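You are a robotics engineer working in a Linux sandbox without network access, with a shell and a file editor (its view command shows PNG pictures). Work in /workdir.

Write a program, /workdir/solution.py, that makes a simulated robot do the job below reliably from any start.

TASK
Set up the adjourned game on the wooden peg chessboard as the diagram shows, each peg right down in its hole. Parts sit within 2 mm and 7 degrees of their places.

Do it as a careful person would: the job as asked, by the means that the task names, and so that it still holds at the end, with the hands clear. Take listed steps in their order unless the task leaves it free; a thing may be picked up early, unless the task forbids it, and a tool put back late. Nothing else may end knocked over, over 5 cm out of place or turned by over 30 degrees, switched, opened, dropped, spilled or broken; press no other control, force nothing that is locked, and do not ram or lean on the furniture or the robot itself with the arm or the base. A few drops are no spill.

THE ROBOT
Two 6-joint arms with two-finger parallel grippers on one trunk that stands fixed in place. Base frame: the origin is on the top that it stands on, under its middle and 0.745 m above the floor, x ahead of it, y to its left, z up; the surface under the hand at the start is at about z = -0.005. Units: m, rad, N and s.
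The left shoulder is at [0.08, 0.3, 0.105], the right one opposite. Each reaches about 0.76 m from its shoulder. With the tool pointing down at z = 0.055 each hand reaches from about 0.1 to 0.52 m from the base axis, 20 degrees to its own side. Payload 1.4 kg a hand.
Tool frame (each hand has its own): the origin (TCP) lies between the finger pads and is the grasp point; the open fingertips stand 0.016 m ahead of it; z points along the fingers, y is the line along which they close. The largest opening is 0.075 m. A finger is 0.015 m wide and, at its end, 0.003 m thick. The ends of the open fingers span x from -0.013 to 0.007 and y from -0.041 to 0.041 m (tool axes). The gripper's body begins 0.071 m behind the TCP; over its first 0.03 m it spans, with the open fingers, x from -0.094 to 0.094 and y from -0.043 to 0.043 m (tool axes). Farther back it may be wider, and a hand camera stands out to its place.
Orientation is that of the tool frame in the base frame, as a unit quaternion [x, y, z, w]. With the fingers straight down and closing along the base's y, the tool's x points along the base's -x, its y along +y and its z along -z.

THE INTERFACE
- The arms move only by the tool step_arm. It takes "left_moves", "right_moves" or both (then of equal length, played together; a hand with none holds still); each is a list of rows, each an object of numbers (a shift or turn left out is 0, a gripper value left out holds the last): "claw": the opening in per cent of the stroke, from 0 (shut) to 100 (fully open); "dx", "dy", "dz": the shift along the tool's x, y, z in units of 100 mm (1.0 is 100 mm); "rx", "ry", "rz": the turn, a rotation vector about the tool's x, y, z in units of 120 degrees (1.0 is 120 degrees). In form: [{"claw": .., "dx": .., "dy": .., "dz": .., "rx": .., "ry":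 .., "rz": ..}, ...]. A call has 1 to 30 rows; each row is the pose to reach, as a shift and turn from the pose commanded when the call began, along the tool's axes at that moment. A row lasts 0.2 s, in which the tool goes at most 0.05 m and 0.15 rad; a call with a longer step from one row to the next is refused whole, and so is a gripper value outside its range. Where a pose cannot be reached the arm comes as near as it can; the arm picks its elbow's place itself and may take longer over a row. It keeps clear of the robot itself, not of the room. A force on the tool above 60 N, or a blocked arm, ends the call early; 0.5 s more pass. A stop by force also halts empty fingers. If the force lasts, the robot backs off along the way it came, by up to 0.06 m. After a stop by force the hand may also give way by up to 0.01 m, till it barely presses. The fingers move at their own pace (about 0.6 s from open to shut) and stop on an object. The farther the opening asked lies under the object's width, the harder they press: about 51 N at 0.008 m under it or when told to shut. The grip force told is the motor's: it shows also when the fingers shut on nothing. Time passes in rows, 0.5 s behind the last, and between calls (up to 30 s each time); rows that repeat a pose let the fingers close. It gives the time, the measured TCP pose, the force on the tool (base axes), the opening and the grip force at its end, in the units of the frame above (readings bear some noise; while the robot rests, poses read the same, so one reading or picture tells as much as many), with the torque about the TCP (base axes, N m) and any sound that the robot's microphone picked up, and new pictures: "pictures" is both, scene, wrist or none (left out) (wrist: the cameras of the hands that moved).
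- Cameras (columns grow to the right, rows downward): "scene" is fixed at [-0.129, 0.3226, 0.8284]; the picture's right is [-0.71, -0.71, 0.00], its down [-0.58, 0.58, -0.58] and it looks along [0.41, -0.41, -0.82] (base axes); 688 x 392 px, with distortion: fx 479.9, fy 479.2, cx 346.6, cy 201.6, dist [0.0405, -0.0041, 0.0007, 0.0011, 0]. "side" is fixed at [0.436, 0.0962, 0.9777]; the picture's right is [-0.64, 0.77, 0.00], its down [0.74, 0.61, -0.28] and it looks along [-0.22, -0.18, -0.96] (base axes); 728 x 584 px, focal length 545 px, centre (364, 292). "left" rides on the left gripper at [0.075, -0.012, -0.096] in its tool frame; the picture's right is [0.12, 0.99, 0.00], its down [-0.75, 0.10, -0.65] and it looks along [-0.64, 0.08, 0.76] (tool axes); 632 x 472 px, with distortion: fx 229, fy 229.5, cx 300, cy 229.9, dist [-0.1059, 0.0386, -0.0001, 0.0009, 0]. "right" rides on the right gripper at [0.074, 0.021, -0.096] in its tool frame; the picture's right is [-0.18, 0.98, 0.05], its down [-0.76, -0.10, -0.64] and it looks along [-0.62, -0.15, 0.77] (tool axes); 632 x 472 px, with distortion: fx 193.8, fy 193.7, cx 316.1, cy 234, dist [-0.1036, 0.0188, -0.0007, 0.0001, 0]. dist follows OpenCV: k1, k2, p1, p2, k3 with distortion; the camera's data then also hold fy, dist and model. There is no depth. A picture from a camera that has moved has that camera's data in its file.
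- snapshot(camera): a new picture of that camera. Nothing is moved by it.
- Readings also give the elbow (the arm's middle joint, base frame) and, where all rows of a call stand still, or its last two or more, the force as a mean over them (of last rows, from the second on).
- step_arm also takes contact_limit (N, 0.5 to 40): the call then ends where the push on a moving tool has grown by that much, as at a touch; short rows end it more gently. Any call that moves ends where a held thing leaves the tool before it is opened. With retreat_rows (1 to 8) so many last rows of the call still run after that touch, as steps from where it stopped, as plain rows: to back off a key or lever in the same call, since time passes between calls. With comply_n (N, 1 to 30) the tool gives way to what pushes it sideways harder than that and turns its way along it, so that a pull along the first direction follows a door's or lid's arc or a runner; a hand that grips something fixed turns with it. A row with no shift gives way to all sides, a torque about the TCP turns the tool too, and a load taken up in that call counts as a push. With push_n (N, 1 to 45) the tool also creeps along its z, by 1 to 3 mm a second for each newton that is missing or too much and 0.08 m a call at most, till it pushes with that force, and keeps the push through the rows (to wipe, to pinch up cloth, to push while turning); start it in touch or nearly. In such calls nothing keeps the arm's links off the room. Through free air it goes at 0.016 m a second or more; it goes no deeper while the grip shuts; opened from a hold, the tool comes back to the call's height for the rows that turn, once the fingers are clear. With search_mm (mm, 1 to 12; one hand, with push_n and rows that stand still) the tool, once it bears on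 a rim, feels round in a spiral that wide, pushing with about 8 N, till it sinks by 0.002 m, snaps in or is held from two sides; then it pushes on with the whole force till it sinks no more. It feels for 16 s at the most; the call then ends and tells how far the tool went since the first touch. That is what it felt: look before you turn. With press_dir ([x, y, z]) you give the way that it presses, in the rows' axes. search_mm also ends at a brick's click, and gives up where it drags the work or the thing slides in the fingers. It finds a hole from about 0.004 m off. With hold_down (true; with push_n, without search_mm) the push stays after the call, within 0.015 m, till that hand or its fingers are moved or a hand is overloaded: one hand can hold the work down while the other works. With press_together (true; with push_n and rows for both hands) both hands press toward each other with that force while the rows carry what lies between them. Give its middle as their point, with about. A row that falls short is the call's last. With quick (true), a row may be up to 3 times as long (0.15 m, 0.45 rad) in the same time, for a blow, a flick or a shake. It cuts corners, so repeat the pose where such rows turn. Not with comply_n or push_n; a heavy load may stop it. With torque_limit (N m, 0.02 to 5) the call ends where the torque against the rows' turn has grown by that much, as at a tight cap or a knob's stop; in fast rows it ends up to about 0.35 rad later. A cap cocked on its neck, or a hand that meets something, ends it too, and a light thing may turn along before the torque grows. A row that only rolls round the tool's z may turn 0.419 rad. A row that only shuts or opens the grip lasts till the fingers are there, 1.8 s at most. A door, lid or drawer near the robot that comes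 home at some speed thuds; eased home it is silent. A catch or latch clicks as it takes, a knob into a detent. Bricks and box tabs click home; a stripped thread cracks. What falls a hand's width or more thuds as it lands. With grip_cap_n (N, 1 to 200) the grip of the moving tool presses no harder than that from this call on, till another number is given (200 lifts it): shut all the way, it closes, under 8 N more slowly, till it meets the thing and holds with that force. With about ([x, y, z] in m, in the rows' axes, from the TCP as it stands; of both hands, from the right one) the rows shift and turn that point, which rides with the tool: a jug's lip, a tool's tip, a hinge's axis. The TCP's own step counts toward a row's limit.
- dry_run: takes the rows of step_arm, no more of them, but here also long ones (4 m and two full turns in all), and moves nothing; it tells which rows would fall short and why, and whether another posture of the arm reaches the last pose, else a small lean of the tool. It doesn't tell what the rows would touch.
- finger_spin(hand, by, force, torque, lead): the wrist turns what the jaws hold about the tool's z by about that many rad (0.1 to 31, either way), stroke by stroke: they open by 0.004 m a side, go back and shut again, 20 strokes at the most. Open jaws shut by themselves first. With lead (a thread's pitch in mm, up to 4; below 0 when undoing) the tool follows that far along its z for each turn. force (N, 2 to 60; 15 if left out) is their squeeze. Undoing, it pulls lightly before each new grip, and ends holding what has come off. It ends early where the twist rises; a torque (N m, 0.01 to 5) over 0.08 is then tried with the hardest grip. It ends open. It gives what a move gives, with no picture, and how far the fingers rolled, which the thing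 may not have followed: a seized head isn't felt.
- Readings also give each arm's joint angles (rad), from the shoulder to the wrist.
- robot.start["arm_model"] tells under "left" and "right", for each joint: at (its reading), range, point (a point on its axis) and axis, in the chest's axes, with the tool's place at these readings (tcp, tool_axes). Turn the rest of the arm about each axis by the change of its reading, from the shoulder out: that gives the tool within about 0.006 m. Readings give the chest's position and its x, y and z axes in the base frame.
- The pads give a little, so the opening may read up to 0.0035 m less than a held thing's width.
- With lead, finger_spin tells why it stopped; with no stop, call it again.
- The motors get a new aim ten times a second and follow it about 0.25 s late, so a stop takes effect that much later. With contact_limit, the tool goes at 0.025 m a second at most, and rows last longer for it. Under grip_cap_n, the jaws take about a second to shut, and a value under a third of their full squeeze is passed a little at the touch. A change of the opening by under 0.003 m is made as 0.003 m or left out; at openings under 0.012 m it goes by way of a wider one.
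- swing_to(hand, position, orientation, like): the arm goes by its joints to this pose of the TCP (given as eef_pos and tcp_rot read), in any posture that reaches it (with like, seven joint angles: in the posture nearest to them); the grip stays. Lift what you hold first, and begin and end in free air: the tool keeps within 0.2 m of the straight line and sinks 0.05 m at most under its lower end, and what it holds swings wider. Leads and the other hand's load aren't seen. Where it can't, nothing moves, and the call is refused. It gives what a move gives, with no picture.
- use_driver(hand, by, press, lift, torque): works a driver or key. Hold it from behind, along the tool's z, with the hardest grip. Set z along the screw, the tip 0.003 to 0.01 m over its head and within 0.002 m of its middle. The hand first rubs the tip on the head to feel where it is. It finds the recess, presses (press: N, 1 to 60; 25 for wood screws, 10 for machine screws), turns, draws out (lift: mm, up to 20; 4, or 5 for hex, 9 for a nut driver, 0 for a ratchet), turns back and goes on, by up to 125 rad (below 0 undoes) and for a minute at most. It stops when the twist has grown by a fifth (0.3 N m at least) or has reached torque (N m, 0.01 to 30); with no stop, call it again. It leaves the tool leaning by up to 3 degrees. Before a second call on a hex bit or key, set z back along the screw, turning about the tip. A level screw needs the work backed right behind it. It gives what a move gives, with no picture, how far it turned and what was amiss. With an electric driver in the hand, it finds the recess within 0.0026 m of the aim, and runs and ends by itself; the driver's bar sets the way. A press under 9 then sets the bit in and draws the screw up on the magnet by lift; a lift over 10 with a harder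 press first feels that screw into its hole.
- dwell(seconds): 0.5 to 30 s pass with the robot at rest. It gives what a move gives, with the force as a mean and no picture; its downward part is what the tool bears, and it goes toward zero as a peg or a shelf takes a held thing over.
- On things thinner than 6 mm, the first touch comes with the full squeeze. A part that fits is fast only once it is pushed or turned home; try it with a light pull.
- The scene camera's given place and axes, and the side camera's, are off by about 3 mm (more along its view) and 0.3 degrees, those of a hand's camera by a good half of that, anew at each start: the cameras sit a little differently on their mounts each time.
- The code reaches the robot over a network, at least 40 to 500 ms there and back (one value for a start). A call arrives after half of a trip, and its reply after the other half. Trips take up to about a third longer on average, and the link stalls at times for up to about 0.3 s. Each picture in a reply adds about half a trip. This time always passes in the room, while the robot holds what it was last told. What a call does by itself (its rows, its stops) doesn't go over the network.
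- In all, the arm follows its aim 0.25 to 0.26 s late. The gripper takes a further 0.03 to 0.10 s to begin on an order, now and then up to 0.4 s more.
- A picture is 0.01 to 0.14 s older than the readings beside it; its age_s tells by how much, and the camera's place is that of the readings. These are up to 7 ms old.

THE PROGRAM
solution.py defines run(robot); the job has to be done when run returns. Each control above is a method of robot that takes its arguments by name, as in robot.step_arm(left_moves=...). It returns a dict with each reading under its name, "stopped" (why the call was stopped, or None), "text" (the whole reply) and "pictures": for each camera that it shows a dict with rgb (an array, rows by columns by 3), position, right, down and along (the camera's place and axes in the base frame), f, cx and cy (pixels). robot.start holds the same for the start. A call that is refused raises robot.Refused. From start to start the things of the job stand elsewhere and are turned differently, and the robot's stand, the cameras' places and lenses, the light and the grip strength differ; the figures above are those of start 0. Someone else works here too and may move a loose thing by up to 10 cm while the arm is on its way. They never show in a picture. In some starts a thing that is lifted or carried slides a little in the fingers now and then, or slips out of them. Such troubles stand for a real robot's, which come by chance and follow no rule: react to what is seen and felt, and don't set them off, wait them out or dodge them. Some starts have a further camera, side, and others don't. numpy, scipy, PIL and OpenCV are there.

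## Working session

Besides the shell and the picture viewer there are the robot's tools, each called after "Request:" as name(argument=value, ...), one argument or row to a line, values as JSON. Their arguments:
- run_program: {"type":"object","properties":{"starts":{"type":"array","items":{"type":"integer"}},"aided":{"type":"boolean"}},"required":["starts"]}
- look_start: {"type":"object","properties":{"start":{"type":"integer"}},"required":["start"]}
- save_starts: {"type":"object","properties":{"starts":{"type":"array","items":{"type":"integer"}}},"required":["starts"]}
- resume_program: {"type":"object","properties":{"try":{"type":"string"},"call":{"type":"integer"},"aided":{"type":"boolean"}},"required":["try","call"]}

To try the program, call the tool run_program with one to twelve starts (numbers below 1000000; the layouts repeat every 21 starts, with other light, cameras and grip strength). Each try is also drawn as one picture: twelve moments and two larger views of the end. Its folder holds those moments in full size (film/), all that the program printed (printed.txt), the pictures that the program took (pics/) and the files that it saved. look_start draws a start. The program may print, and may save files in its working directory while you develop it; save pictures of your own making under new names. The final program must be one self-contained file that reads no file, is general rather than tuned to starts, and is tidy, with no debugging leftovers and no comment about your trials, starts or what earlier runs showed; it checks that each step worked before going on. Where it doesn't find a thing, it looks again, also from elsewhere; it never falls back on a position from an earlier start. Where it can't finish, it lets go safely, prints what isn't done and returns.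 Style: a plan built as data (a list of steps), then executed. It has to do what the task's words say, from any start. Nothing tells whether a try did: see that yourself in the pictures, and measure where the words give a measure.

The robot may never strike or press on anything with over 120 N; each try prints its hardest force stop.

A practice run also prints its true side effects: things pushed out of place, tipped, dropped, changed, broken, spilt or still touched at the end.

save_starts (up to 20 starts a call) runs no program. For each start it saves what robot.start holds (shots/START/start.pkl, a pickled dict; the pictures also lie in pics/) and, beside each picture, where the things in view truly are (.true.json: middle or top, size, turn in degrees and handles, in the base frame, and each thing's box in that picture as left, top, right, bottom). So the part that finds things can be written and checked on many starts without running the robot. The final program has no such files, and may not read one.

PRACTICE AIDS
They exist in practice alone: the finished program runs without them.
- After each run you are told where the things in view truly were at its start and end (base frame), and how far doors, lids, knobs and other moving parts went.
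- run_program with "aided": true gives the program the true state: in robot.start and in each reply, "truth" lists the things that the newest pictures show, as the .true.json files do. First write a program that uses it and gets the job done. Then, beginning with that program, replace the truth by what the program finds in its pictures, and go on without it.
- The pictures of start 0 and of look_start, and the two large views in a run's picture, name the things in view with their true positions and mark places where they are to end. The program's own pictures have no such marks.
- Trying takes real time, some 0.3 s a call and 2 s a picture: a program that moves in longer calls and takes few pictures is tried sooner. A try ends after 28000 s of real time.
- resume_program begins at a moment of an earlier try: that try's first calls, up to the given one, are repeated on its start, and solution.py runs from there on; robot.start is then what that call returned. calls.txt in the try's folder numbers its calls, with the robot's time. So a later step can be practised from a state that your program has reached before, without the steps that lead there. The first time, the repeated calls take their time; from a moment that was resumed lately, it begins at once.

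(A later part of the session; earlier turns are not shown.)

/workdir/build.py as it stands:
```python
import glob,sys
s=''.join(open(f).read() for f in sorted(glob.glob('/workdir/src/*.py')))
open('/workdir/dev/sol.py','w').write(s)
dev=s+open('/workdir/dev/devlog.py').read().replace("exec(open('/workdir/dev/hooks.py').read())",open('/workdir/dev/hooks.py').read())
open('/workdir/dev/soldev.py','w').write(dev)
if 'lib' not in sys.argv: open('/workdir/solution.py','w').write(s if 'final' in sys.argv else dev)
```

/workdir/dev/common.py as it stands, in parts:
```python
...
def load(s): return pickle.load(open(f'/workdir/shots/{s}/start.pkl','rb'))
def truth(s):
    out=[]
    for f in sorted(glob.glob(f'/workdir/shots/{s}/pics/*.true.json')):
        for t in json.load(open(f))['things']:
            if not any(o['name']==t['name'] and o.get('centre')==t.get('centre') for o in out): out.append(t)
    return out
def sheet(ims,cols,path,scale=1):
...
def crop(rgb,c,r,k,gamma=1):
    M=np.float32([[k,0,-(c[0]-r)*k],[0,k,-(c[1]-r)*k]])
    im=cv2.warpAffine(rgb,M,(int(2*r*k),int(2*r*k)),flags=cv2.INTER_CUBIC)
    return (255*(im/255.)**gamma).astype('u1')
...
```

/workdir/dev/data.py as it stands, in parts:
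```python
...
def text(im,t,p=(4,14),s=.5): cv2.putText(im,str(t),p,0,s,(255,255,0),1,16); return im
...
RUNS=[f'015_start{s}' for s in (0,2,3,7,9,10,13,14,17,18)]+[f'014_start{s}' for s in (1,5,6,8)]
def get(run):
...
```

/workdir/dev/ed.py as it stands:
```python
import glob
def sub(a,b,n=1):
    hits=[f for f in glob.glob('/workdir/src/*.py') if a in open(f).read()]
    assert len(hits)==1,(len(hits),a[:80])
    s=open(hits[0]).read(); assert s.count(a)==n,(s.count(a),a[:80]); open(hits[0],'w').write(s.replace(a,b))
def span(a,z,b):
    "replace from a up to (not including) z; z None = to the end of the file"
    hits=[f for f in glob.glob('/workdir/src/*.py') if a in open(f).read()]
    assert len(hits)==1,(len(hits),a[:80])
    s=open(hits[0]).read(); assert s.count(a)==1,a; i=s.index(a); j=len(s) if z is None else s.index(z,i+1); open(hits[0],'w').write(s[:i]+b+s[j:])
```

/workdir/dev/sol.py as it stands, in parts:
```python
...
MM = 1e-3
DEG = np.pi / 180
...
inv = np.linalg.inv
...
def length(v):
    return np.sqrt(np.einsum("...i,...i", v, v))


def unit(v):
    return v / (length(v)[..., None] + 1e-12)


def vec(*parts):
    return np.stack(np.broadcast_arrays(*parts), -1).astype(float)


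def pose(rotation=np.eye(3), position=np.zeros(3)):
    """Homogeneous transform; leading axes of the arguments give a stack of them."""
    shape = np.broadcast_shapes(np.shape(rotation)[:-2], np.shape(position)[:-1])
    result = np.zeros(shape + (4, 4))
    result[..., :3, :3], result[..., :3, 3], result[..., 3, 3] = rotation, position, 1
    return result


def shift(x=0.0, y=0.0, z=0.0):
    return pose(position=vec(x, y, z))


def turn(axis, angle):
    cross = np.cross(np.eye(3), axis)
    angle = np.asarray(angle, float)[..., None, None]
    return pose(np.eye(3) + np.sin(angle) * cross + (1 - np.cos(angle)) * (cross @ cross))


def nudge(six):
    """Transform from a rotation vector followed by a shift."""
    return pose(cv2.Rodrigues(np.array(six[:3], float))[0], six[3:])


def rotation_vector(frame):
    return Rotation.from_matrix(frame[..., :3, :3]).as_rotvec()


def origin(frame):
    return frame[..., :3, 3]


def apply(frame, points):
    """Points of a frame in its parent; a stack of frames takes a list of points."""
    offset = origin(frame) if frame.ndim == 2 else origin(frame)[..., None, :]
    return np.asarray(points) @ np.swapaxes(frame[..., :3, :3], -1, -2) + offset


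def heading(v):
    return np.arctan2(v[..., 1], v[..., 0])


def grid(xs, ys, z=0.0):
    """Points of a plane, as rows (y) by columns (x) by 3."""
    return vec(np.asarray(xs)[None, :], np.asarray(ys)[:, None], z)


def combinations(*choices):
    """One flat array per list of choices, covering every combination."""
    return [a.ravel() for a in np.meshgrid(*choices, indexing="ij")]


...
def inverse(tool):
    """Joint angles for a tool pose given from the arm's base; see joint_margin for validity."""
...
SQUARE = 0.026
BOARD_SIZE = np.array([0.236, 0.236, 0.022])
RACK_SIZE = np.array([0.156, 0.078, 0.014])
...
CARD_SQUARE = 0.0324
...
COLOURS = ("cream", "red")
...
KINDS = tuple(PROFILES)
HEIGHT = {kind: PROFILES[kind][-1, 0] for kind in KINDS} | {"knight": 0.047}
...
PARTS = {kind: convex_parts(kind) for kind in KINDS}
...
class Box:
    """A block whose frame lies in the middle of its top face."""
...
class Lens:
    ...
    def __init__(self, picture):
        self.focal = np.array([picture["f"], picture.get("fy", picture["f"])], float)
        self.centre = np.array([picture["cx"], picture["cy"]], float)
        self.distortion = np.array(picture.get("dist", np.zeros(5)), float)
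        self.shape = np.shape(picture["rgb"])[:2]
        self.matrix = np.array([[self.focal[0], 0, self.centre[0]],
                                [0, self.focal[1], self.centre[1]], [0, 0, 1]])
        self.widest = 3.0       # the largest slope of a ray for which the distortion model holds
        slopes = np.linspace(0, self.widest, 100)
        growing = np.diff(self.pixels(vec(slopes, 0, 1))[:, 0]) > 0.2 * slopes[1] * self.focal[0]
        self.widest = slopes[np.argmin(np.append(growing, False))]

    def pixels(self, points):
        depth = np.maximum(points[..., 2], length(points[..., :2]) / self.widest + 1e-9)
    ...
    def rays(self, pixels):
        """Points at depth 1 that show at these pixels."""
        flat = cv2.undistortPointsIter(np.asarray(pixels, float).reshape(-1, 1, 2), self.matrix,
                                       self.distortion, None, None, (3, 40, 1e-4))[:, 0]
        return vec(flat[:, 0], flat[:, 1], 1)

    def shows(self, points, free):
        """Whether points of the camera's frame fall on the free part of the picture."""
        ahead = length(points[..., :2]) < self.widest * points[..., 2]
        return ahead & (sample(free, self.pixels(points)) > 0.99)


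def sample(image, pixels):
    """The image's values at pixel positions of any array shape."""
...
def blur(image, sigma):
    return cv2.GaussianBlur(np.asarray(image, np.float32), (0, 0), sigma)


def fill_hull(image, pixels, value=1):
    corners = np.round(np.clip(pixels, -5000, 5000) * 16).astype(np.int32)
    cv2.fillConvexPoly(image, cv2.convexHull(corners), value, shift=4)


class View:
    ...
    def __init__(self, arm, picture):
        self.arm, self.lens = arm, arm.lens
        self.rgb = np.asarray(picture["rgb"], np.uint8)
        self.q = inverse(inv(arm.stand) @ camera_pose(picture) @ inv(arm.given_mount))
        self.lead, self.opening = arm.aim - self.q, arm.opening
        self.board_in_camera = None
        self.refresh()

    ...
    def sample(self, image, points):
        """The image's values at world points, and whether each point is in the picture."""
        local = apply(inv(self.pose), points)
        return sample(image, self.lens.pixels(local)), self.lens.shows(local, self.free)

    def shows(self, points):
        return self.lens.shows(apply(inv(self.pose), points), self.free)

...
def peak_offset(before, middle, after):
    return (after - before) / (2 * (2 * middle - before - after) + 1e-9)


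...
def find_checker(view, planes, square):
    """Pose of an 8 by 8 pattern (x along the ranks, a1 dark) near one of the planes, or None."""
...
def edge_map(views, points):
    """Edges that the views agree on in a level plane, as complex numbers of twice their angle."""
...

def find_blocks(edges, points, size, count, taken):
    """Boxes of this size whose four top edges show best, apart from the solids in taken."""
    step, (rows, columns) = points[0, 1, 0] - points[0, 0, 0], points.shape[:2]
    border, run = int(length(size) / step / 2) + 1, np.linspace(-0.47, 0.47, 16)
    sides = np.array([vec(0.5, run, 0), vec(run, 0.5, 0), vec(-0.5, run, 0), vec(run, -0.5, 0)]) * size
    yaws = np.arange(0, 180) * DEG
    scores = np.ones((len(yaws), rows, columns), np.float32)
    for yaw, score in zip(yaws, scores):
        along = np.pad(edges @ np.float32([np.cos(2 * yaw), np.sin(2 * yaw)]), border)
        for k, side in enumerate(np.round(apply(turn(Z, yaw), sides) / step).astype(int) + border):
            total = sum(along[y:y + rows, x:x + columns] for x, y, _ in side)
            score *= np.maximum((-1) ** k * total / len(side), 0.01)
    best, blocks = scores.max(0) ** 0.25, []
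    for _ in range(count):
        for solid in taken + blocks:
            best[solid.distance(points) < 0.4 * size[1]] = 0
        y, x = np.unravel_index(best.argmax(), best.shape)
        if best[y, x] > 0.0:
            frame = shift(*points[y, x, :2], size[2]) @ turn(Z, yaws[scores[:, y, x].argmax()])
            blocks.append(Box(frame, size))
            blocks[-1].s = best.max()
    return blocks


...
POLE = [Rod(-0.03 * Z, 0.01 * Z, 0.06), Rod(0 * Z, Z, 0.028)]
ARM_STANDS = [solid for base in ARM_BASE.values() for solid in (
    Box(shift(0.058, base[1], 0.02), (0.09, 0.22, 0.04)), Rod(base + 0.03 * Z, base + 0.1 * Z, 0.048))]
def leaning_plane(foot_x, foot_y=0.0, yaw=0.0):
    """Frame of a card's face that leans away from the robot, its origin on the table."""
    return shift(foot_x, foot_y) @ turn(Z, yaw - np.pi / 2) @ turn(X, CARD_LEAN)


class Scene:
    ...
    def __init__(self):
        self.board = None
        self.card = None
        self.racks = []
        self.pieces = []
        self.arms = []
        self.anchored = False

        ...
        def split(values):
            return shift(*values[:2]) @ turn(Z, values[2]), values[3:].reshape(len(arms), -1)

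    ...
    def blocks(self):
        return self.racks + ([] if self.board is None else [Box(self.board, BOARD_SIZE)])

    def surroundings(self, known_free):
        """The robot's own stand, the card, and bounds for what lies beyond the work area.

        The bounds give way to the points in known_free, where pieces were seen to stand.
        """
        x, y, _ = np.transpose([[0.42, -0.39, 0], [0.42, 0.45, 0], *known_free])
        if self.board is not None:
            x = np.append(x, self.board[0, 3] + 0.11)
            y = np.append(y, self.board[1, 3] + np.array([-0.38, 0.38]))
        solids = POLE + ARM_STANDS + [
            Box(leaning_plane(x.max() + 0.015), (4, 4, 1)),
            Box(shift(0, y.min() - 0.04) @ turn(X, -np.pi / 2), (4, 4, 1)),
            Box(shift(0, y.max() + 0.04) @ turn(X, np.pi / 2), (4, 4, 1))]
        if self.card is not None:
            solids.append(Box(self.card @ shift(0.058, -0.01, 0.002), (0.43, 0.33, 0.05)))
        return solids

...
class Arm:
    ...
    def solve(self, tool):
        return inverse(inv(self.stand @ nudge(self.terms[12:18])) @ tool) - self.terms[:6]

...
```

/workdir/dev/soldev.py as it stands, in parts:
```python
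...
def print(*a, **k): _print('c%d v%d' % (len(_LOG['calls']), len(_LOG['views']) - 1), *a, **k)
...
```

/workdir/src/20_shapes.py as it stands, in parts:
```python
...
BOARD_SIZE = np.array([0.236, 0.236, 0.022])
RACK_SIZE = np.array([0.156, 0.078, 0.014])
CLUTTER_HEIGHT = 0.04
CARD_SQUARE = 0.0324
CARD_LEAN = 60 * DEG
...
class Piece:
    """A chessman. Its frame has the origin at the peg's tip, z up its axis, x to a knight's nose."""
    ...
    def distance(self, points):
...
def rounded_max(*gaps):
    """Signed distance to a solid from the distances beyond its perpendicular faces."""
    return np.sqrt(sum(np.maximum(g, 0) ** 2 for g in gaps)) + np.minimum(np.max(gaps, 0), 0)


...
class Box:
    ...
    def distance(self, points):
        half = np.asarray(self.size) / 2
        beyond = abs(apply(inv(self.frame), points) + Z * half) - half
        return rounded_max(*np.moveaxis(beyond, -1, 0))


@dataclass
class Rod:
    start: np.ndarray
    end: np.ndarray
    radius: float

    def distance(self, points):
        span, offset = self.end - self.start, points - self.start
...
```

```bash
cd /workdir/dev && python - <<'E'
from ed import *
span("def find_blocks(",None,'''def rectangle_scores(edges, step, size):
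    """How well the four edges of a rectangle show round each cell, and at which yaw."""
    rows, columns = edges.shape[:2]
    border, run = int(length(size) / step / 2) + 1, np.linspace(-0.47, 0.47, 16)
    sides = size * [vec(0.5, run, 0), vec(run, 0.5, 0), vec(-0.5, run, 0), vec(run, -0.5, 0)]
    yaws = np.arange(0, 180) * DEG
    scores = np.ones((len(yaws), rows, columns), np.float32)
    for yaw, score in zip(yaws, scores):
        along = np.pad(edges @ np.float32([np.cos(2 * yaw), np.sin(2 * yaw)]), border)
        for k, side in enumerate(np.round(apply(turn(Z, yaw), sides) / step).astype(int) + border):
            total = sum(along[y:y + rows, x:x + columns] for x, y, _ in side)
            score *= np.maximum((-1) ** k * total / len(side), 0.01)
    return scores.max(0) ** 0.25, yaws[scores.argmax(0)]


def find_trays(views, points, taken):
    """The racks and the foam tray that lie among the pieces, apart from the solids in taken."""
    points = points + Z * RACK_SIZE[2]
    edges = edge_map(views, points)
    for solid in taken:
        edges[solid.distance(points) < 0.002] = 0
    sought = [(*rectangle_scores(edges, points[0, 1, 0] - points[0, 0, 0], size), size)
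              for size in (RACK_SIZE, RACK_SIZE, FOAM_SIZE)]
    trays = []
    while sought:
        room = np.min([solid.distance(points) for solid in taken + trays], 0) > 0.03
        scores, yaws, size = sought.pop(np.argmax([entry[0][room].max() for entry in sought]))
        y, x = np.unravel_index((scores * room).argmax(), room.shape)
        if scores[y, x] > 0.12:
            trays.append(Box(shift(*points[y, x]) @ turn(Z, yaws[y, x]), size))
    return trays
''')
sub("RACK_SIZE = np.array([0.156, 0.078, 0.014])","RACK_SIZE = np.array([0.156, 0.08, 0.014])\nFOAM_SIZE = np.array([0.132, 0.096, 0.014])")
sub("CLUTTER_HEIGHT = 0.04\n","")
sub('''        return rounded_max(*np.moveaxis(beyond, -1, 0))
''','''        return rounded_max(*np.moveaxis(beyond, -1, 0))

    def entry(self, eye, points):
        """At which share of the way from the eye to each point the box is hit; else infinity."""
        half = np.asarray(self.size) / 2
        start, way = apply(inv(self.frame), eye) + Z * half, (points - eye) @ self.frame[:3, :3] + 1e-12
        middle, depth = -start / way, half / abs(way)
        enter, leave = (middle - depth).max(-1), (middle + depth).min(-1)
        return np.where((0 < enter) & (enter < leave), enter, np.inf)
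''')
sub("self.racks = []","self.trays = []")
sub("return self.racks + (","return self.trays + (")
E
cd .. && python build.py lib && cd dev && cat >> data.py <<'E'
def getx(run):
    "with trays and the true pieces"
    import os
    sc,V=get(run); f=f'/workdir/runs/{run}/trays.pkl'
    if not os.path.exists(f):
        G=grid(np.arange(0.04,0.6,.0015),sc.board[1,3]+np.arange(-.43,.50,.0015))
        pickle.dump([(b.frame,b.size) for b in find_trays(V,G,[Box(sc.board,BOARD_SIZE)]+POLE+ARM_STANDS)],open(f,'wb'))
    sc.trays=[Box(*b) for b in pickle.load(open(f,'rb'))]
    return sc,V
E
python - <<'E'
from data import *
for r in RUNS: print([int(b.size[0]*1e3) for b in getx(r)[0].trays],end='')
for t in truth(7)[:3]: print(t)
E
```

```text
[132, 156, 156][156, 156, 132][132, 156, 156][132, 156, 156][132, 156, 156][156, 132, 156][156, 132, 156][132, 156, 156][156, 132, 156][156, 132, 156][156, 132, 156][132, 156, 156][132, 156, 156][156, 132, 156]{'name': 'wooden peg chessboard', 'centre': [0.341, -0.028, 0.01], 'size': [0.236, 0.236, 0.022], 'yaw': -86.0, 'tilt': 0, 'foot_top_z': [-0.001, 0.021], 'box': [-281, -209, 178, 199]}
{'name': 'cream peg king', 'centre': [0.13, 0.047, 0.007], 'size': [0.02, 0.02, 0.064], 'yaw': 110.0, 'tilt': 94, 'foot_top_z': [-0.007, 0.022]}
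{'name': 'cream peg queen', 'centre': [0.149, 0.109, 0.008], 'size': [0.02, 0.02, 0.057], 'yaw': 53.0, 'tilt': 93, 'foot_top_z': [-0.006, 0.022]}
```

```bash
cd /workdir && cat > src/45_pieces.py <<'E'


# ---------------------------------------------------------------- finding pieces

# Weights of log red, green and blue that set a piece off from wood, and the step expected.
TONE = {"cream": (np.float32([-2, 2.5, 0.5]), 0.4), "red": (np.float32([1, -1, 0]), 0.4)}


def surface_classes(view, scene):
    """For every second pixel: 0 unusable, 1 table, 2 dark wood, 3 foam, 4 light square."""
    rows, columns = view.free[::2, ::2].shape
    eye = origin(view.pose)
    ahead = apply(view.pose, view.lens.coarse_rays)
    classes, nearest = np.ones(len(ahead), np.uint8), np.full(len(ahead), np.inf)
    for block in scene.blocks():
        share = block.entry(eye, ahead)
        classes[share < nearest] = 3 if block.size is FOAM_SIZE else 2
        nearest = np.minimum(nearest, share)
    on_board = apply(inv(scene.board), eye + (ahead - eye) * np.minimum(nearest, 9)[:, None]) / SQUARE
    classes[(abs(on_board) < 4).all(1) & (np.floor(on_board[:, :2]).sum(1) % 2 == 1)] = 4
    above_table = (eye[2] - ahead[:, 2]) * np.minimum(scene.card_box().entry(eye, ahead), 9) < eye[2]
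    classes[np.isinf(nearest) & above_table] = 0
    return classes.reshape(rows, columns) * view.free[::2, ::2]


def mark_pieces(view, scene):
    """An image that rates each pixel as cream, as red and as usable at all, from 0 to 1."""
    classes = surface_classes(view, scene)
    colours = np.log(blur(view.rgb, 1.0)[::2, ::2] + 10)
    neutral = (np.indices(classes.shape).sum(0) % 2 * 255).astype(np.uint8)   # leaves a median alone
    marks = []
    for weights, step in TONE.values():
        tone = colours @ weights
        tone = np.clip(128 + 50 * (tone - np.median(tone[classes > 0])), 0, 255).astype(np.uint8)
        ground = np.zeros_like(tone)
        for kind in (1, 2, 3, 4):
            own = classes == kind
            median = cv2.medianBlur(np.where(own, tone, neutral), 41 if kind == 1 else 31)
            ground[own] = median[own]
        ground = cv2.dilate(ground, np.ones((3, 3), np.uint8))
        marks.append(np.clip((tone - 1.0 * ground) / (25 * step) - 0.6, 0, 1))
    return np.dstack(marks + [ndimage.binary_erosion(classes)]).astype(np.float32)
E
cd dev && python - <<'E'
from ed import *
sub('''np.append(growing, False))]
''','''np.append(growing, False))]
        self.coarse_rays = self.rays(grid(range(0, self.shape[1], 2), range(0, self.shape[0], 2))[..., :2])
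''')
sub('''    def surroundings(self''','''    def card_box(self):
        return Box(self.card @ shift(0.058, -0.01, 0.002), (0.43, 0.33, 0.05))

    def surroundings(self''')
sub("solids.append(Box(self.card @ shift(0.058, -0.01, 0.002), (0.43, 0.33, 0.05)))","solids.append(self.card_box())")
E
sed -i 's/sc.trays=\[Box(\*b) for b in/sc.trays=[Box(b[0],FOAM_SIZE if b[1][0]<.14 else RACK_SIZE) for b in/' data.py
cd .. && python build.py lib && cd dev && cat > a.py <<'E'
from data import *
ims=[]
for run,ns in(('015_start7',(3,20,24)),('015_start0',(18,26)),('015_start14',(19,28)),('014_start1',(20,3))):
    sc,V=getx(run)
    for n in ns:
        t=time.time(); m=mark_pieces(V[n],sc); t=time.time()-t
        im=np.dstack([np.maximum(m[...,0],m[...,1]),m[...,0],np.maximum(m[...,0],.5*(1-m[...,2]))]); im[m[...,2]==0]=(0,0,.4)
        ims+=[np.hstack([V[n].rgb[::2,::2],(im*255).astype('u1')])]
print(t)
sheet(ims,3,'../v/a.png')
E
python a.py
```

```text
Traceback (most recent call last):
  File "/workdir/dev/a.py", line 6, in <module>
    t=time.time(); m=mark_pieces(V[n],sc); t=time.time()-t
                     ~~~~~~~~~~~^^^^^^^^^
  File "/workdir/dev/sol.py", line 630, in mark_pieces
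    classes = surface_classes(view, scene)
  File "/workdir/dev/sol.py", line 623, in surface_classes
    above_table = (eye[2] - ahead[:, 2]) * np.minimum(scene.card_box().entry(eye, ahead), 9) < eye[2]
                                                      ~~~~~~~~~~~~~~^^
  File "/workdir/dev/sol.py", line 707, in card_box
    return Box(self.card @ shift(0.058, -0.01, 0.002), (0.43, 0.33, 0.05))
               ~~~~~~~~~~^~~~~~~~~~~~~~~~~~~~~~~~~~~~
ValueError: matmul: Input operand 0 does not have enough dimensions (has 0, gufunc core with signature (n?,k),(k,m?)->(n?,m?) requires 1)
```

View /workdir/v/a.png

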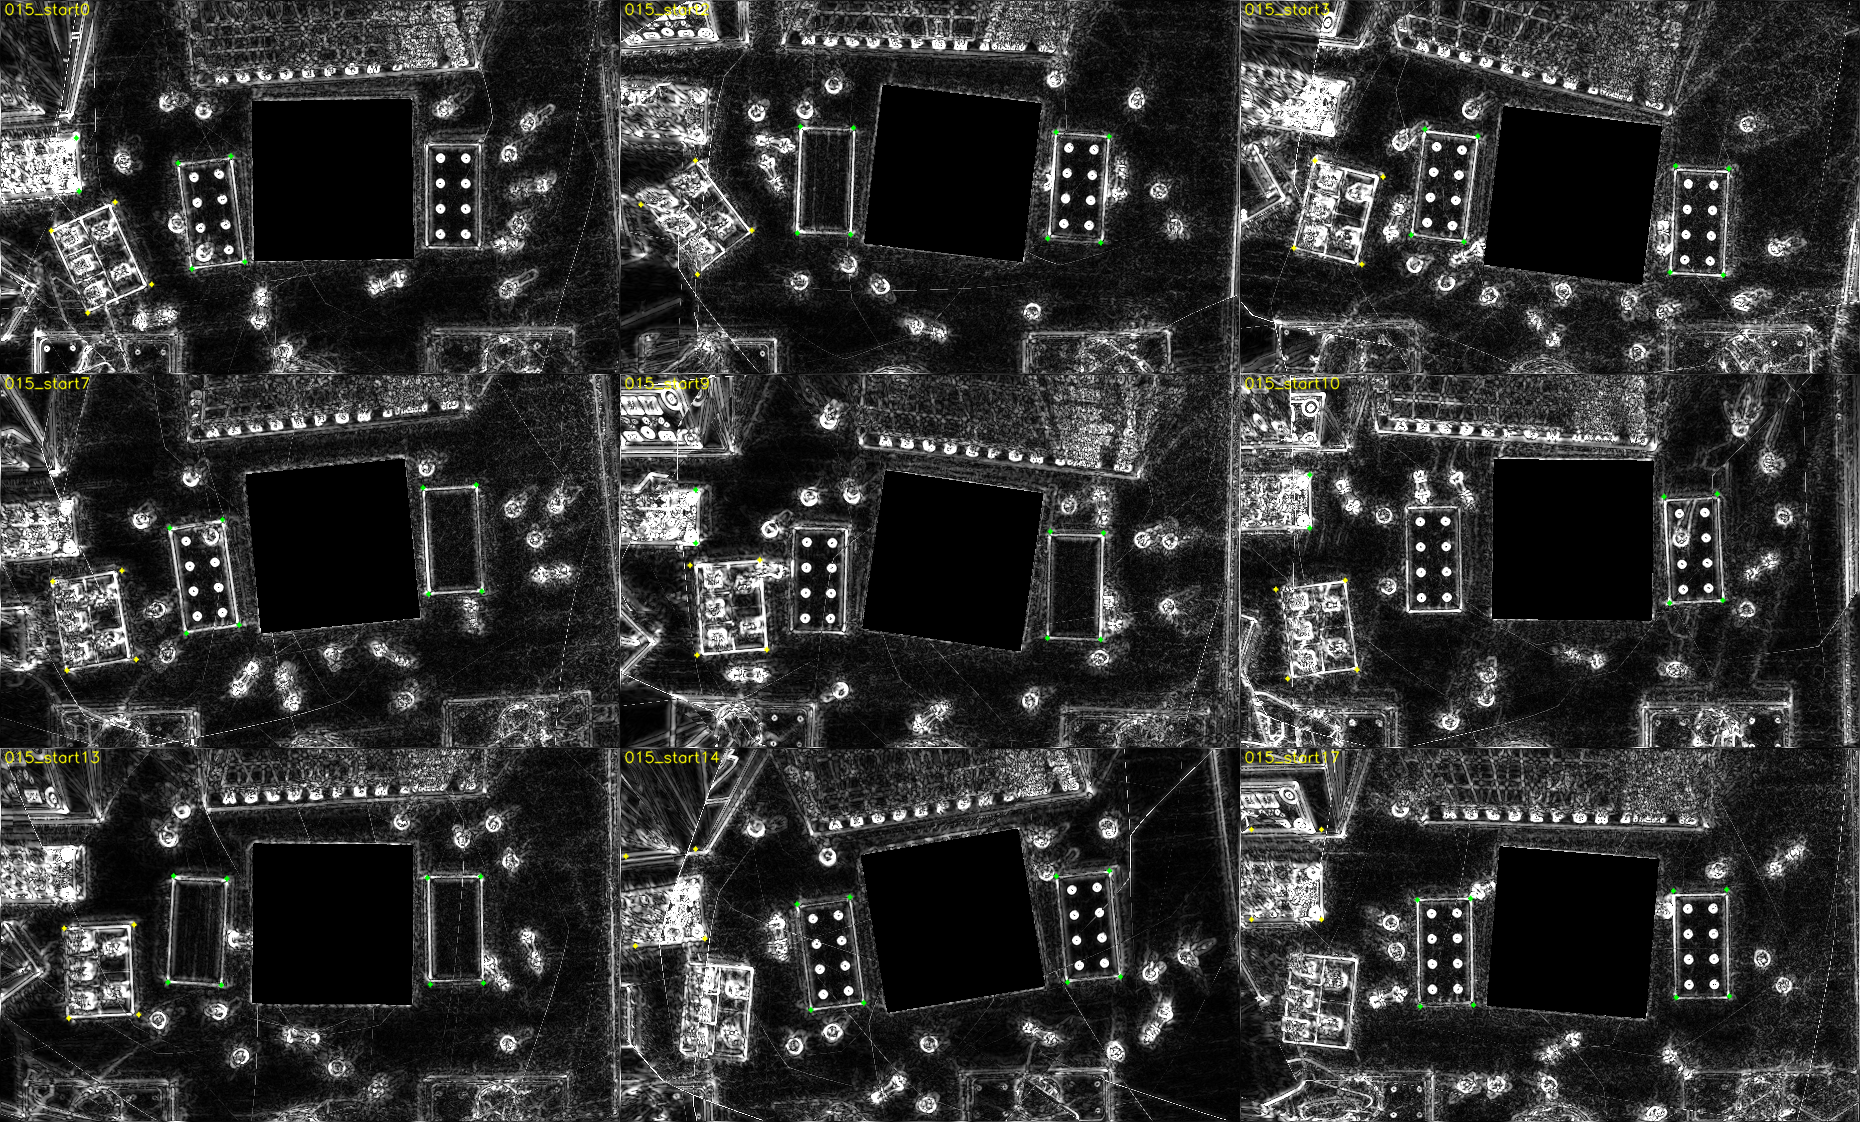

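```bash
cd /workdir/dev && python - <<'E'
from data import *
for run in RUNS[10:]:
    sc,V=get(run)
    foot, yaw = combinations(np.arange(0.42, 0.65, 0.02), np.arange(-20, 21, 5) * DEG)
    C=[c for c in (find_checker(v,leaning_plane(foot, sc.board[1, 3], yaw),CARD_SQUARE) for v in V if v.tag=='card') if c is not None and abs(c[2,1]-.866)<.08]
    print(run,len(C),len(V)); L=sc.log; L['card']=C[0]; pickle.dump(L,open(f'/workdir/runs/{run}/log.pkl','wb'))
E
python a.py
```

```text
014_start1 4 28
014_start5 4 28
014_start6 4 27
014_start8 4 28
0.04480266571044922
```

View /workdir/v/a.png

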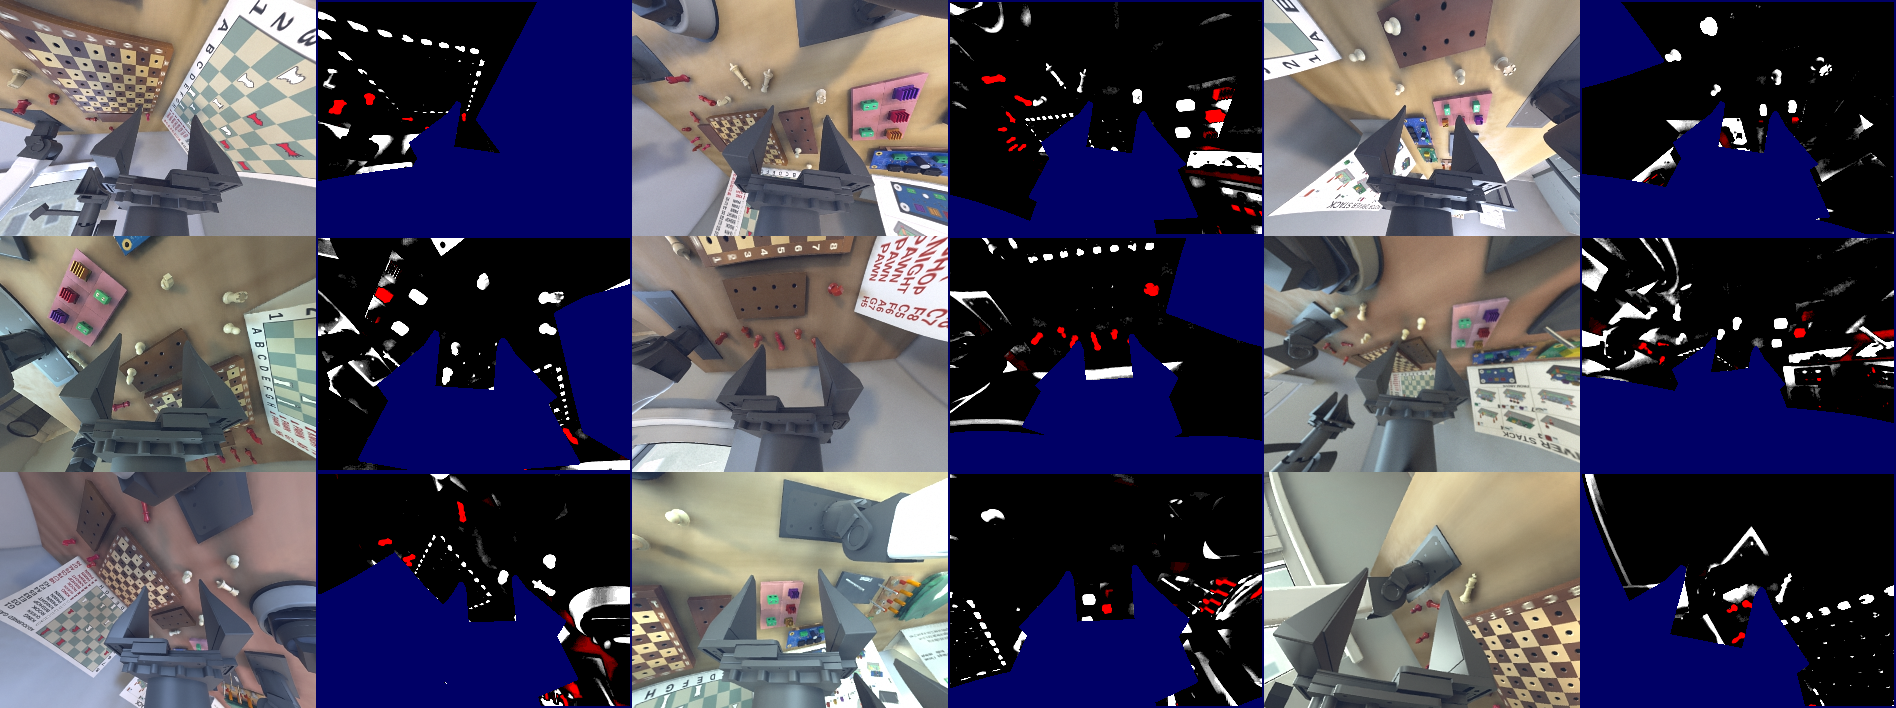

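```bash
cd /workdir/dev && python - <<'E'
from ed import *
sub('''    return np.dstack(marks + [ndimage.binary_erosion(classes)]).astype(np.float32)
''','''    marks[0] *= colours.max(-1) - colours[..., 0] < 0.25        # neither green nor blue
    return np.dstack(marks + [ndimage.binary_erosion(classes)]).astype(np.float32)


def votes(views, scene, points):
    """For each point, the share of the views that see cream there, and red."""
    total, weights = np.zeros(points.shape[:-1] + (2,)), np.full(points.shape[:-1], 4.0)
    for view in views:
        local = apply(inv(view.pose), points)
        marks = sample(view.marks, view.lens.pixels(local) / 2)
        weight = marks[..., 2] * (local[..., 2] > 0.3 * length(local)) / length(local) ** 2 \\
            * scene.in_sight(origin(view.pose), points)
        total += weight[..., None] * marks[..., :2]
        weights += weight
    return total / weights[..., None]


def best_views(views, scene, point, count):
    """The views that show a point from nearest and from the most different sides."""
    around = point + vec(*combinations([-0.012, 0.012], [-0.012, 0.012], [0, 0.025]))
    sights = np.array([origin(view.pose) - point for view in views]).reshape(-1, 3)
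    gain = np.array([(view.shows(around) & scene.in_sight(origin(view.pose), around)).mean() ** 2
                     * view.lens.focal[0] for view in views]) / length(sights)
    gain, chosen = np.where(gain > 300, gain, 0), []
    while len(chosen) < count and gain.any():
        best = gain.argmax()
        chosen.append(views[best])
        gain *= np.clip(0.5 + length(unit(sights) - unit(sights[best])), 0, 1)
        gain[best] = 0
    return chosen


def trace_rod(views, scene, seed, colour):
    """Middle, upward direction and length of the coloured stick that passes by the seed."""
    span = np.arange(-0.06, 0.061, 0.0025)
    cells = np.array([grid(span + seed[0], span + seed[1], z) for z in np.arange(0.003, 0.085, 0.0025)])
    share = votes(views, scene, cells)[..., COLOURS.index(colour)]
    labels = ndimage.label(share > 0.5, np.ones((3, 3, 3)))[0]
    near = labels[(length(cells - seed) < 0.006) & (labels > 0)]
    if not len(near):
        return None
    own = labels == np.bincount(near).argmax()
    points, weights = cells[own], share[own] - 0.45
    ends = np.random.default_rng(0).choice(points, (2, 300, 1), p=weights / weights.sum())
    ends[0] = seed + np.clip(ends[0] - seed, -0.004, 0.004)
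    apart = length(np.cross(points - ends[0], unit(ends[1] - ends[0] + 1e-6)))
    apart = apart[(np.exp(-(apart / 0.008) ** 4) @ weights).argmax()]
    for _ in range(4):
        inner = weights * np.exp(-(apart / 0.009) ** 4) + 1e-9
        middle = inner @ points / inner.sum()
        axis = np.linalg.eigh((points - middle).T * inner @ (points - middle))[1][:, 2]
        apart = length(np.cross(points - middle, axis))
    along = (points[apart < 0.009] - middle) @ axis
    if len(along) < 50:
        return None
    low, high = np.percentile(along, [1, 99])
    return middle + axis * (low + high) / 2, axis * np.sign(axis[2] + 1e-9), high - low


def outline(piece, view):
    """Points of the piece's frame that lie on its outline in the view, and the outward normals."""
    local = inv(view.pose) @ piece.frame
    corners = apply(local, np.vstack(PARTS[piece.kind]))
    flat = corners[:, :2] / np.maximum(corners[:, 2:], 0.02)
    zoom = 200 / np.ptp(flat, axis=0).max()
    low = flat.min(0) - 3 / zoom
    canvas = np.zeros((207, 207), np.uint8)
    for part in np.split((flat - low) * zoom, np.cumsum([len(part) for part in PARTS[piece.kind]])[:-1]):
        fill_hull(canvas, part)
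    contour = max(cv2.findContours(canvas, cv2.RETR_EXTERNAL, cv2.CHAIN_APPROX_NONE)[0], key=len)[:, 0]
    contour = ndimage.gaussian_filter1d(contour / zoom + low, 2, axis=0, mode="wrap")
    points = vec(*contour.T, 1)
    pixels = view.lens.pixels(points)
    tangents = np.roll(pixels, -1, 0) - np.roll(pixels, 1, 0)
    run = np.cumsum(length(tangents)) / 2
    picks = np.searchsorted(run, np.arange(0, run[-1], 1.5))
    depths = corners[cKDTree(flat).query(contour[picks])[1], 2:]
    return apply(inv(local), points[picks] * depths), unit(tangents[picks] @ [[0, 1], [-1, 0]])


def find_edges(view, colour, pixels, normals, reach):
    """Offset along each normal to the piece's edge, and how distinct that edge is (0 to 1)."""
    steps = np.arange(-np.ceil(3 * reach) - 3, np.ceil(3 * reach) + 4) / 2
    profile = np.log(sample(view.smooth, pixels[:, None] + steps[:, None] * normals[:, None]) + 60)
    tone = profile @ TONE[colour][0]
    drop, steps = tone[:, :-4] + tone[:, 1:-3] - tone[:, 3:-1] - tone[:, 4:], steps[3:-3]
    before, middle, after = drop[:, :-2], drop[:, 1:-1], drop[:, 2:]
    strength = np.tanh(np.maximum(middle, 0) / 0.25) * (middle >= np.maximum(before, after))
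    best = np.arange(len(pixels)), (strength * np.exp(-0.5 * (steps / reach) ** 2)).argmax(1)
    fraction = np.clip(peak_offset(before[best], middle[best], after[best]), -0.5, 0.5)
    return steps[best[1]] + fraction / 2, strength[best]


def fit_piece(piece, views, scene, spread, reaches, slack=0.001):
    """Moves a piece until its outline lies on the edges in the views, and scores it.

    spread is how far it may turn about and shift along its own axes, reaches how far edges
    are sought in each round, and slack how far each camera's pose may be off.
    """
    start, offsets = piece.frame, np.zeros((len(views), 2))
    stiffness = np.append(spread, np.full(offsets.size, slack)) ** -2.0
    for reach in reaches:
        moved = inv(start) @ piece.frame
        matrix = np.diag(stiffness)
        pull = -stiffness * np.concatenate([rotation_vector(moved), origin(moved), offsets.ravel()])
        matches = []
        for k, view in enumerate(views):
            points, normals = outline(piece, view)
            local = inv(view.pose) @ piece.frame
            scale = view.lens.focal[0] / length(origin(local))
            pixels, *probes = view.lens.pixels(apply(local, points + np.eye(4)[:, None, 1:] * 1e-5))
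            slopes = ((probes - pixels) * normals).sum(-1).T / 1e-5
            slopes = np.hstack([np.cross(points, slopes), slopes, normals * scale])
            pixels += offsets[k] * scale
            seen = (sample(view.free, pixels + normals) > 0) \\
                & scene.in_sight(origin(view.pose), apply(piece.frame, points))
            tolerance = np.hypot(reach * scale, 0.5)
            errors, strength = find_edges(view, piece.colour, pixels, normals, tolerance)
            weights = seen * strength ** 2 / (tolerance ** 2 + 4 * errors ** 2)
            own = np.r_[:6, 6 + 2 * k:8 + 2 * k]
            matrix[np.ix_(own, own)] += slopes.T * weights @ slopes
            pull[own] += slopes.T * weights @ errors
            matches.extend((strength * np.exp(-(errors / np.hypot(0.0005 * scale, 0.6)) ** 2))[seen])
        change = np.linalg.solve(matrix, pull)
        piece = replace(piece, frame=piece.frame @ nudge(change[:6]),
                        score=np.sum(matches) / (len(matches) + 10))
        offsets += change[6:].reshape(-1, 2)
    return piece


def frame_along(axis, position=np.zeros(3)):
    """A frame with this z axis whose x axis is level."""
    tilt = np.arccos(np.clip(axis[2], -1, 1))
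    return pose(position=position) @ turn(Z, heading(axis) + np.pi / 2) @ turn(X, tilt)


LOOSE = (0.5, 0.5, 0.7, 0.01, 0.01, 0.01)


def identify(views, scene, colour, middle, axis, extent):
    """The best fit of each kind of piece to a stick."""
    fits = {}
    for kind in KINDS:
        if abs(HEIGHT[kind] - 0.008 - extent) > 0.016:
            continue
        tries = [Piece(colour, kind, frame_along(way * axis, middle) @ turn(Z, roll)
                       @ shift(z=-HEIGHT[kind] / 2 - 0.002))
                 for way in ((1, -1) if axis[2] < 0.8 else (1,))
                 for roll in np.arange(0, 360, 60 if kind == "knight" else 360) * DEG]
        tries = [fit_piece(piece, views[:5], scene, LOOSE, vec(3, 2, 1.5, 1) * MM) for piece in tries]
        fits[kind] = fit_piece(max(tries, key=lambda piece: piece.score), views, scene, LOOSE,
                               vec(2, 1.2, 0.8, 0.5) * MM)
    return fits


def find_candidates(views, scene, points, colours=COLOURS, known=()):
    """Whatever looks like a piece over these points of the table, each as its fits by kind."""
    ground = points + Z * scene.surface(points)[..., None]
    cells = ground + np.array([0.008, 0.014, 0.02])[:, None, None, None] * Z
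    shares = ndimage.gaussian_filter(votes(views, scene, cells), (0.6, 1, 1, 0))
    shares[..., [colour not in colours for colour in COLOURS]] = 0
    for solid in [*known, *POLE, *ARM_STANDS, scene.card_box()]:
        shares[solid.distance(cells) < 0.004] = 0
    candidates = []
    while shares.max() > 0.42:
        *cell, shade = np.unravel_index(shares.argmax(), shares.shape)
        seed, colour = cells[tuple(cell)], COLOURS[shade]
        share = shares.max()
        near = best_views(views, scene, seed, 8)
        shares[length(cells - seed) < 0.014, shade] = 0
        rod = trace_rod(near, scene, seed, colour)
        fits = identify(near, scene, colour, *rod) if rod else {}
        if fits:
            best = max(fits.values(), key=lambda piece: piece.score)
            shares[best.distance(cells) < 0.006, shade] = 0
            best.dbg = share, rod, near
            candidates.append(fits)
    return candidates
''')
sub('''    def card_box(self):''','''    def surface(self, points):
        """Height of what a piece would rest on at these points."""
        return np.max([block.size[2] * (block.distance(points * [1, 1, 0] + 0.005 * Z) < 0)
                       for block in self.blocks()], 0)

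    def in_sight(self, eye, points):
        clear = np.ones(points.shape[:-1], bool)
        low = points[..., 2] < BOARD_SIZE[2]
        for block in self.blocks():
            clear[low] &= block.entry(eye, points[low]) > 1
        return clear

    def card_box(self):''')
sub('''        self.q = inverse(inv(arm.stand) @ camera''','''        self.smooth = blur(self.rgb, 0.6)
        self.q = inverse(inv(arm.stand) @ camera''')
E
cat >> data.py <<'E'
def align(sc,T):
    "true things in the program's world: (colour,kind,centre,tilt,yaw)"
    b=[t for t in T if 'chessboard' in t['name']][0]; B=shift(*b['centre'][:2],b['centre'][2]+.011)@turn(Z,b['yaw']*DEG)
    k=np.round((heading(sc.board[:3,0])-b['yaw']*DEG)/(np.pi/2)); W=sc.board@turn(Z,-k*np.pi/2)@inv(B)
    return [(t['name'].split()[0],t['name'].split()[2],apply(W,t['centre']),t['tilt'],t['yaw']) for t in T if ' peg ' in t['name'] and 'board' not in t['name']]
def show(v,p,px=150,label=None,r=.04):
    L=inv(v.pose); c=v.lens.pixels(apply(L,p.middle)); r=r*v.lens.focal[0]/apply(L,p.middle)[2]; k=px/2/r
    im=cv2.resize(crop(v.rgb,c,r,k),(px,px)).copy()
    for u in (v.lens.pixels(apply(L@p.frame,outline(p,v)[0]))-c+r)*k: cv2.circle(im,tuple(np.round(u*16).astype(int)),4,(0,255,0),-1,16,4)
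    return text(im,label or f'{v.n} {p.kind[:4]} {p.score:.2f}',s=.4)
E
cd .. && python build.py lib && cd dev && cat > det.py <<'E'
import os; os.environ['OPENBLAS_NUM_THREADS']='1'
from data import *
import sys
from multiprocessing import Pool
cv2.setNumThreads(1)
def one(run):
    sc,V=getx(run); t=time.time(); out=[]; ims=[]
    for v in V: v.marks=mark_pieces(v,sc)
    C=find_candidates(V,sc,grid(np.arange(0.03,0.6,.003),sc.board[1,3]+np.arange(-.41,.39,.003)))
    T=align(sc,truth(int(run.split('start')[1]))); used=set(); E=[];Sc=[];M=[];Sh=[]; extra=[]
    for f in C:
        r=sorted(f.values(),key=lambda p:-p.score); p=r[0]; mg=p.score-(r[1].score if len(r)>1 else 0)
        d=[length(x[2]-p.middle)+(x[0]!=p.colour) for x in T]; i=int(np.argmin(d))
        if d[i]<.012 and i not in used:
            used.add(i); E.append(d[i]*1e3); Sc.append(p.score); M.append(mg); Sh.append(p.dbg[0]); tl=np.degrees(np.arccos(p.axis[2]))
            if T[i][1]!=p.kind or abs(tl-T[i][3])>8 or mg<.03:
                out.append(f'   BAD {T[i][0]} {T[i][1]} tilt {T[i][3]} got {tl:.0f} len {p.dbg[1][2]*1e3:.0f} '+' '.join(f'{q.kind[:2]}{q.score:.2f}' for q in r)); ims+=([show(v,p) for v in p.dbg[2]]+[np.zeros((150,150,3),'u1')]*6)[:6]
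        else: extra.append(f'{p.colour[0]}{p.kind[:2]}{p.score:.2f}/{p.dbg[0]:.2f}')
    for i,x in enumerate(T):
        if i not in used: out.append(f'   MISSED {x[0]} {x[1]} {x[2]*1e3} tilt {x[3]}')
    return '\n'.join([f'{run[4:]} {time.time()-t:.0f}s err {np.median(E):.1f}/{max(E):.1f} score {min(Sc):.2f}/{np.median(Sc):.2f} margin {min(M):.2f}/{np.median(M):.2f} share {min(Sh):.2f} extra '+' '.join(extra)]+out),ims
if __name__=='__main__':
    runs=[r for r in RUNS if len(sys.argv)<2 or r.split('start')[1] in sys.argv[1:]]; I=[]
    for s,ims in Pool(2).imap(one,runs): print(s); I+=ims
    if I: sheet(I[:96],12,'../v/a.png')
E
python det.py 0 2 7 17
```

```text
start0 24s err 3.0/5.3 score 0.18/0.43 margin 0.02/0.06 share 0.63 extra rpa0.21/0.94 rpa0.40/0.82 cki0.09/0.70 rki0.46/0.69 rki0.46/0.63 cki0.56/0.61 rkn0.33/0.60 cpa0.13/0.59 rqu0.33/0.56 cpa0.13/0.56 rpa0.29/0.54 rqu0.35/0.54 cpa0.10/0.53 cki0.56/0.49 cbi0.52/0.45 cpa0.09/0.45 cbi0.69/0.44 cki0.55/0.43 cqu0.52/0.42
   BAD red knight tilt 0 got 2 len 50 kn0.33 ro0.31 bi0.31 qu0.25 ki0.20
   BAD red rook tilt 0 got 2 len 53 bi0.34 kn0.31 qu0.28 ki0.19
   BAD cream knight tilt 0 got 3 len 44 kn0.30 bi0.28 ro0.28 pa0.20 ki0.15 qu0.13
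   BAD cream pawn tilt 0 got 139 len 31 kn0.18 bi0.15 pa0.14 ro0.11
start2 28s err 2.2/7.9 score 0.30/0.45 margin 0.00/0.15 share 0.63 extra rpa0.40/0.85 rbi0.14/0.63 cki0.69/0.61 rro0.07/0.61 cpa0.70/0.59 cki0.68/0.57 rpa0.47/0.57 cbi0.74/0.57 cki0.16/0.56 rqu0.34/0.55 cki0.13/0.53 cqu0.69/0.51 rqu0.36/0.50 rqu0.42/0.50 rki0.42/0.48 cbi0.72/0.46 cqu0.43/0.45 rkn0.32/0.44 cro0.26/0.44 cpa0.71/0.43 cqu0.67/0.42
   BAD cream rook tilt 0 got 6 len 64 qu0.42 ki0.41
   BAD red knight tilt 0 got 7 len 50 bi0.31 kn0.31 ro0.29 qu0.26 ki0.17
   BAD red king tilt 94 got 94 len 52 ki0.42 qu0.41 bi0.33 ro0.17 kn0.12
start7 20s err 2.2/6.4 score 0.24/0.51 margin 0.01/0.16 share 0.43 extra rpa0.55/0.96 rkn0.17/0.93 rqu0.48/0.65 rqu0.49/0.64 rkn0.13/0.63 cki0.09/0.63 rki0.54/0.62 rpa0.58/0.57 rki0.54/0.57 cbi0.21/0.50 rpa0.62/0.49 rbi0.26/0.49 rpa0.62/0.46 rbi0.47/0.46 rqu0.47/0.45 rro0.42/0.45 rbi0.24/0.44 cpa0.11/0.44 cpa0.14/0.43
   BAD red king tilt 94 got 94 len 56 ki0.55 qu0.54 bi0.42
   BAD red knight tilt 0 got 12 len 58 bi0.24 qu0.22 ki0.21
   BAD cream king tilt 94 got 96 len 48 qu0.35 bi0.28 kn0.23 ki0.22 ro0.17
   MISSED cream rook [181.3 231.7  23. ] tilt 0
start17 27s err 1.8/6.1 score 0.40/0.50 margin 0.01/0.11 share 0.55 extra cki0.15/0.90 rpa0.42/0.89 cpa0.75/0.63 cki0.22/0.61 rpa0.53/0.59 rro0.55/0.57 rqu0.43/0.54 rqu0.44/0.52 cpa0.12/0.52 cpa0.12/0.52 cpa0.22/0.50 cqu0.67/0.49 rqu0.50/0.49 cki0.15/0.48 rro0.56/0.48 cki0.50/0.47 cqu0.16/0.45 cpa0.17/0.44 rqu0.52/0.44 rki0.42/0.44 cqu0.15/0.43 rpa0.53/0.43 cki0.53/0.43 cpa0.13/0.43 cki0.06/0.43 rqu0.50/0.42 cqu0.17/0.42 cki0.14/0.42
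   BAD red king tilt 94 got 94 len 54 qu0.42 ki0.41 bi0.32 kn0.22
   BAD cream rook tilt 0 got 4 len 60 bi0.42 qu0.38 ki0.35
```

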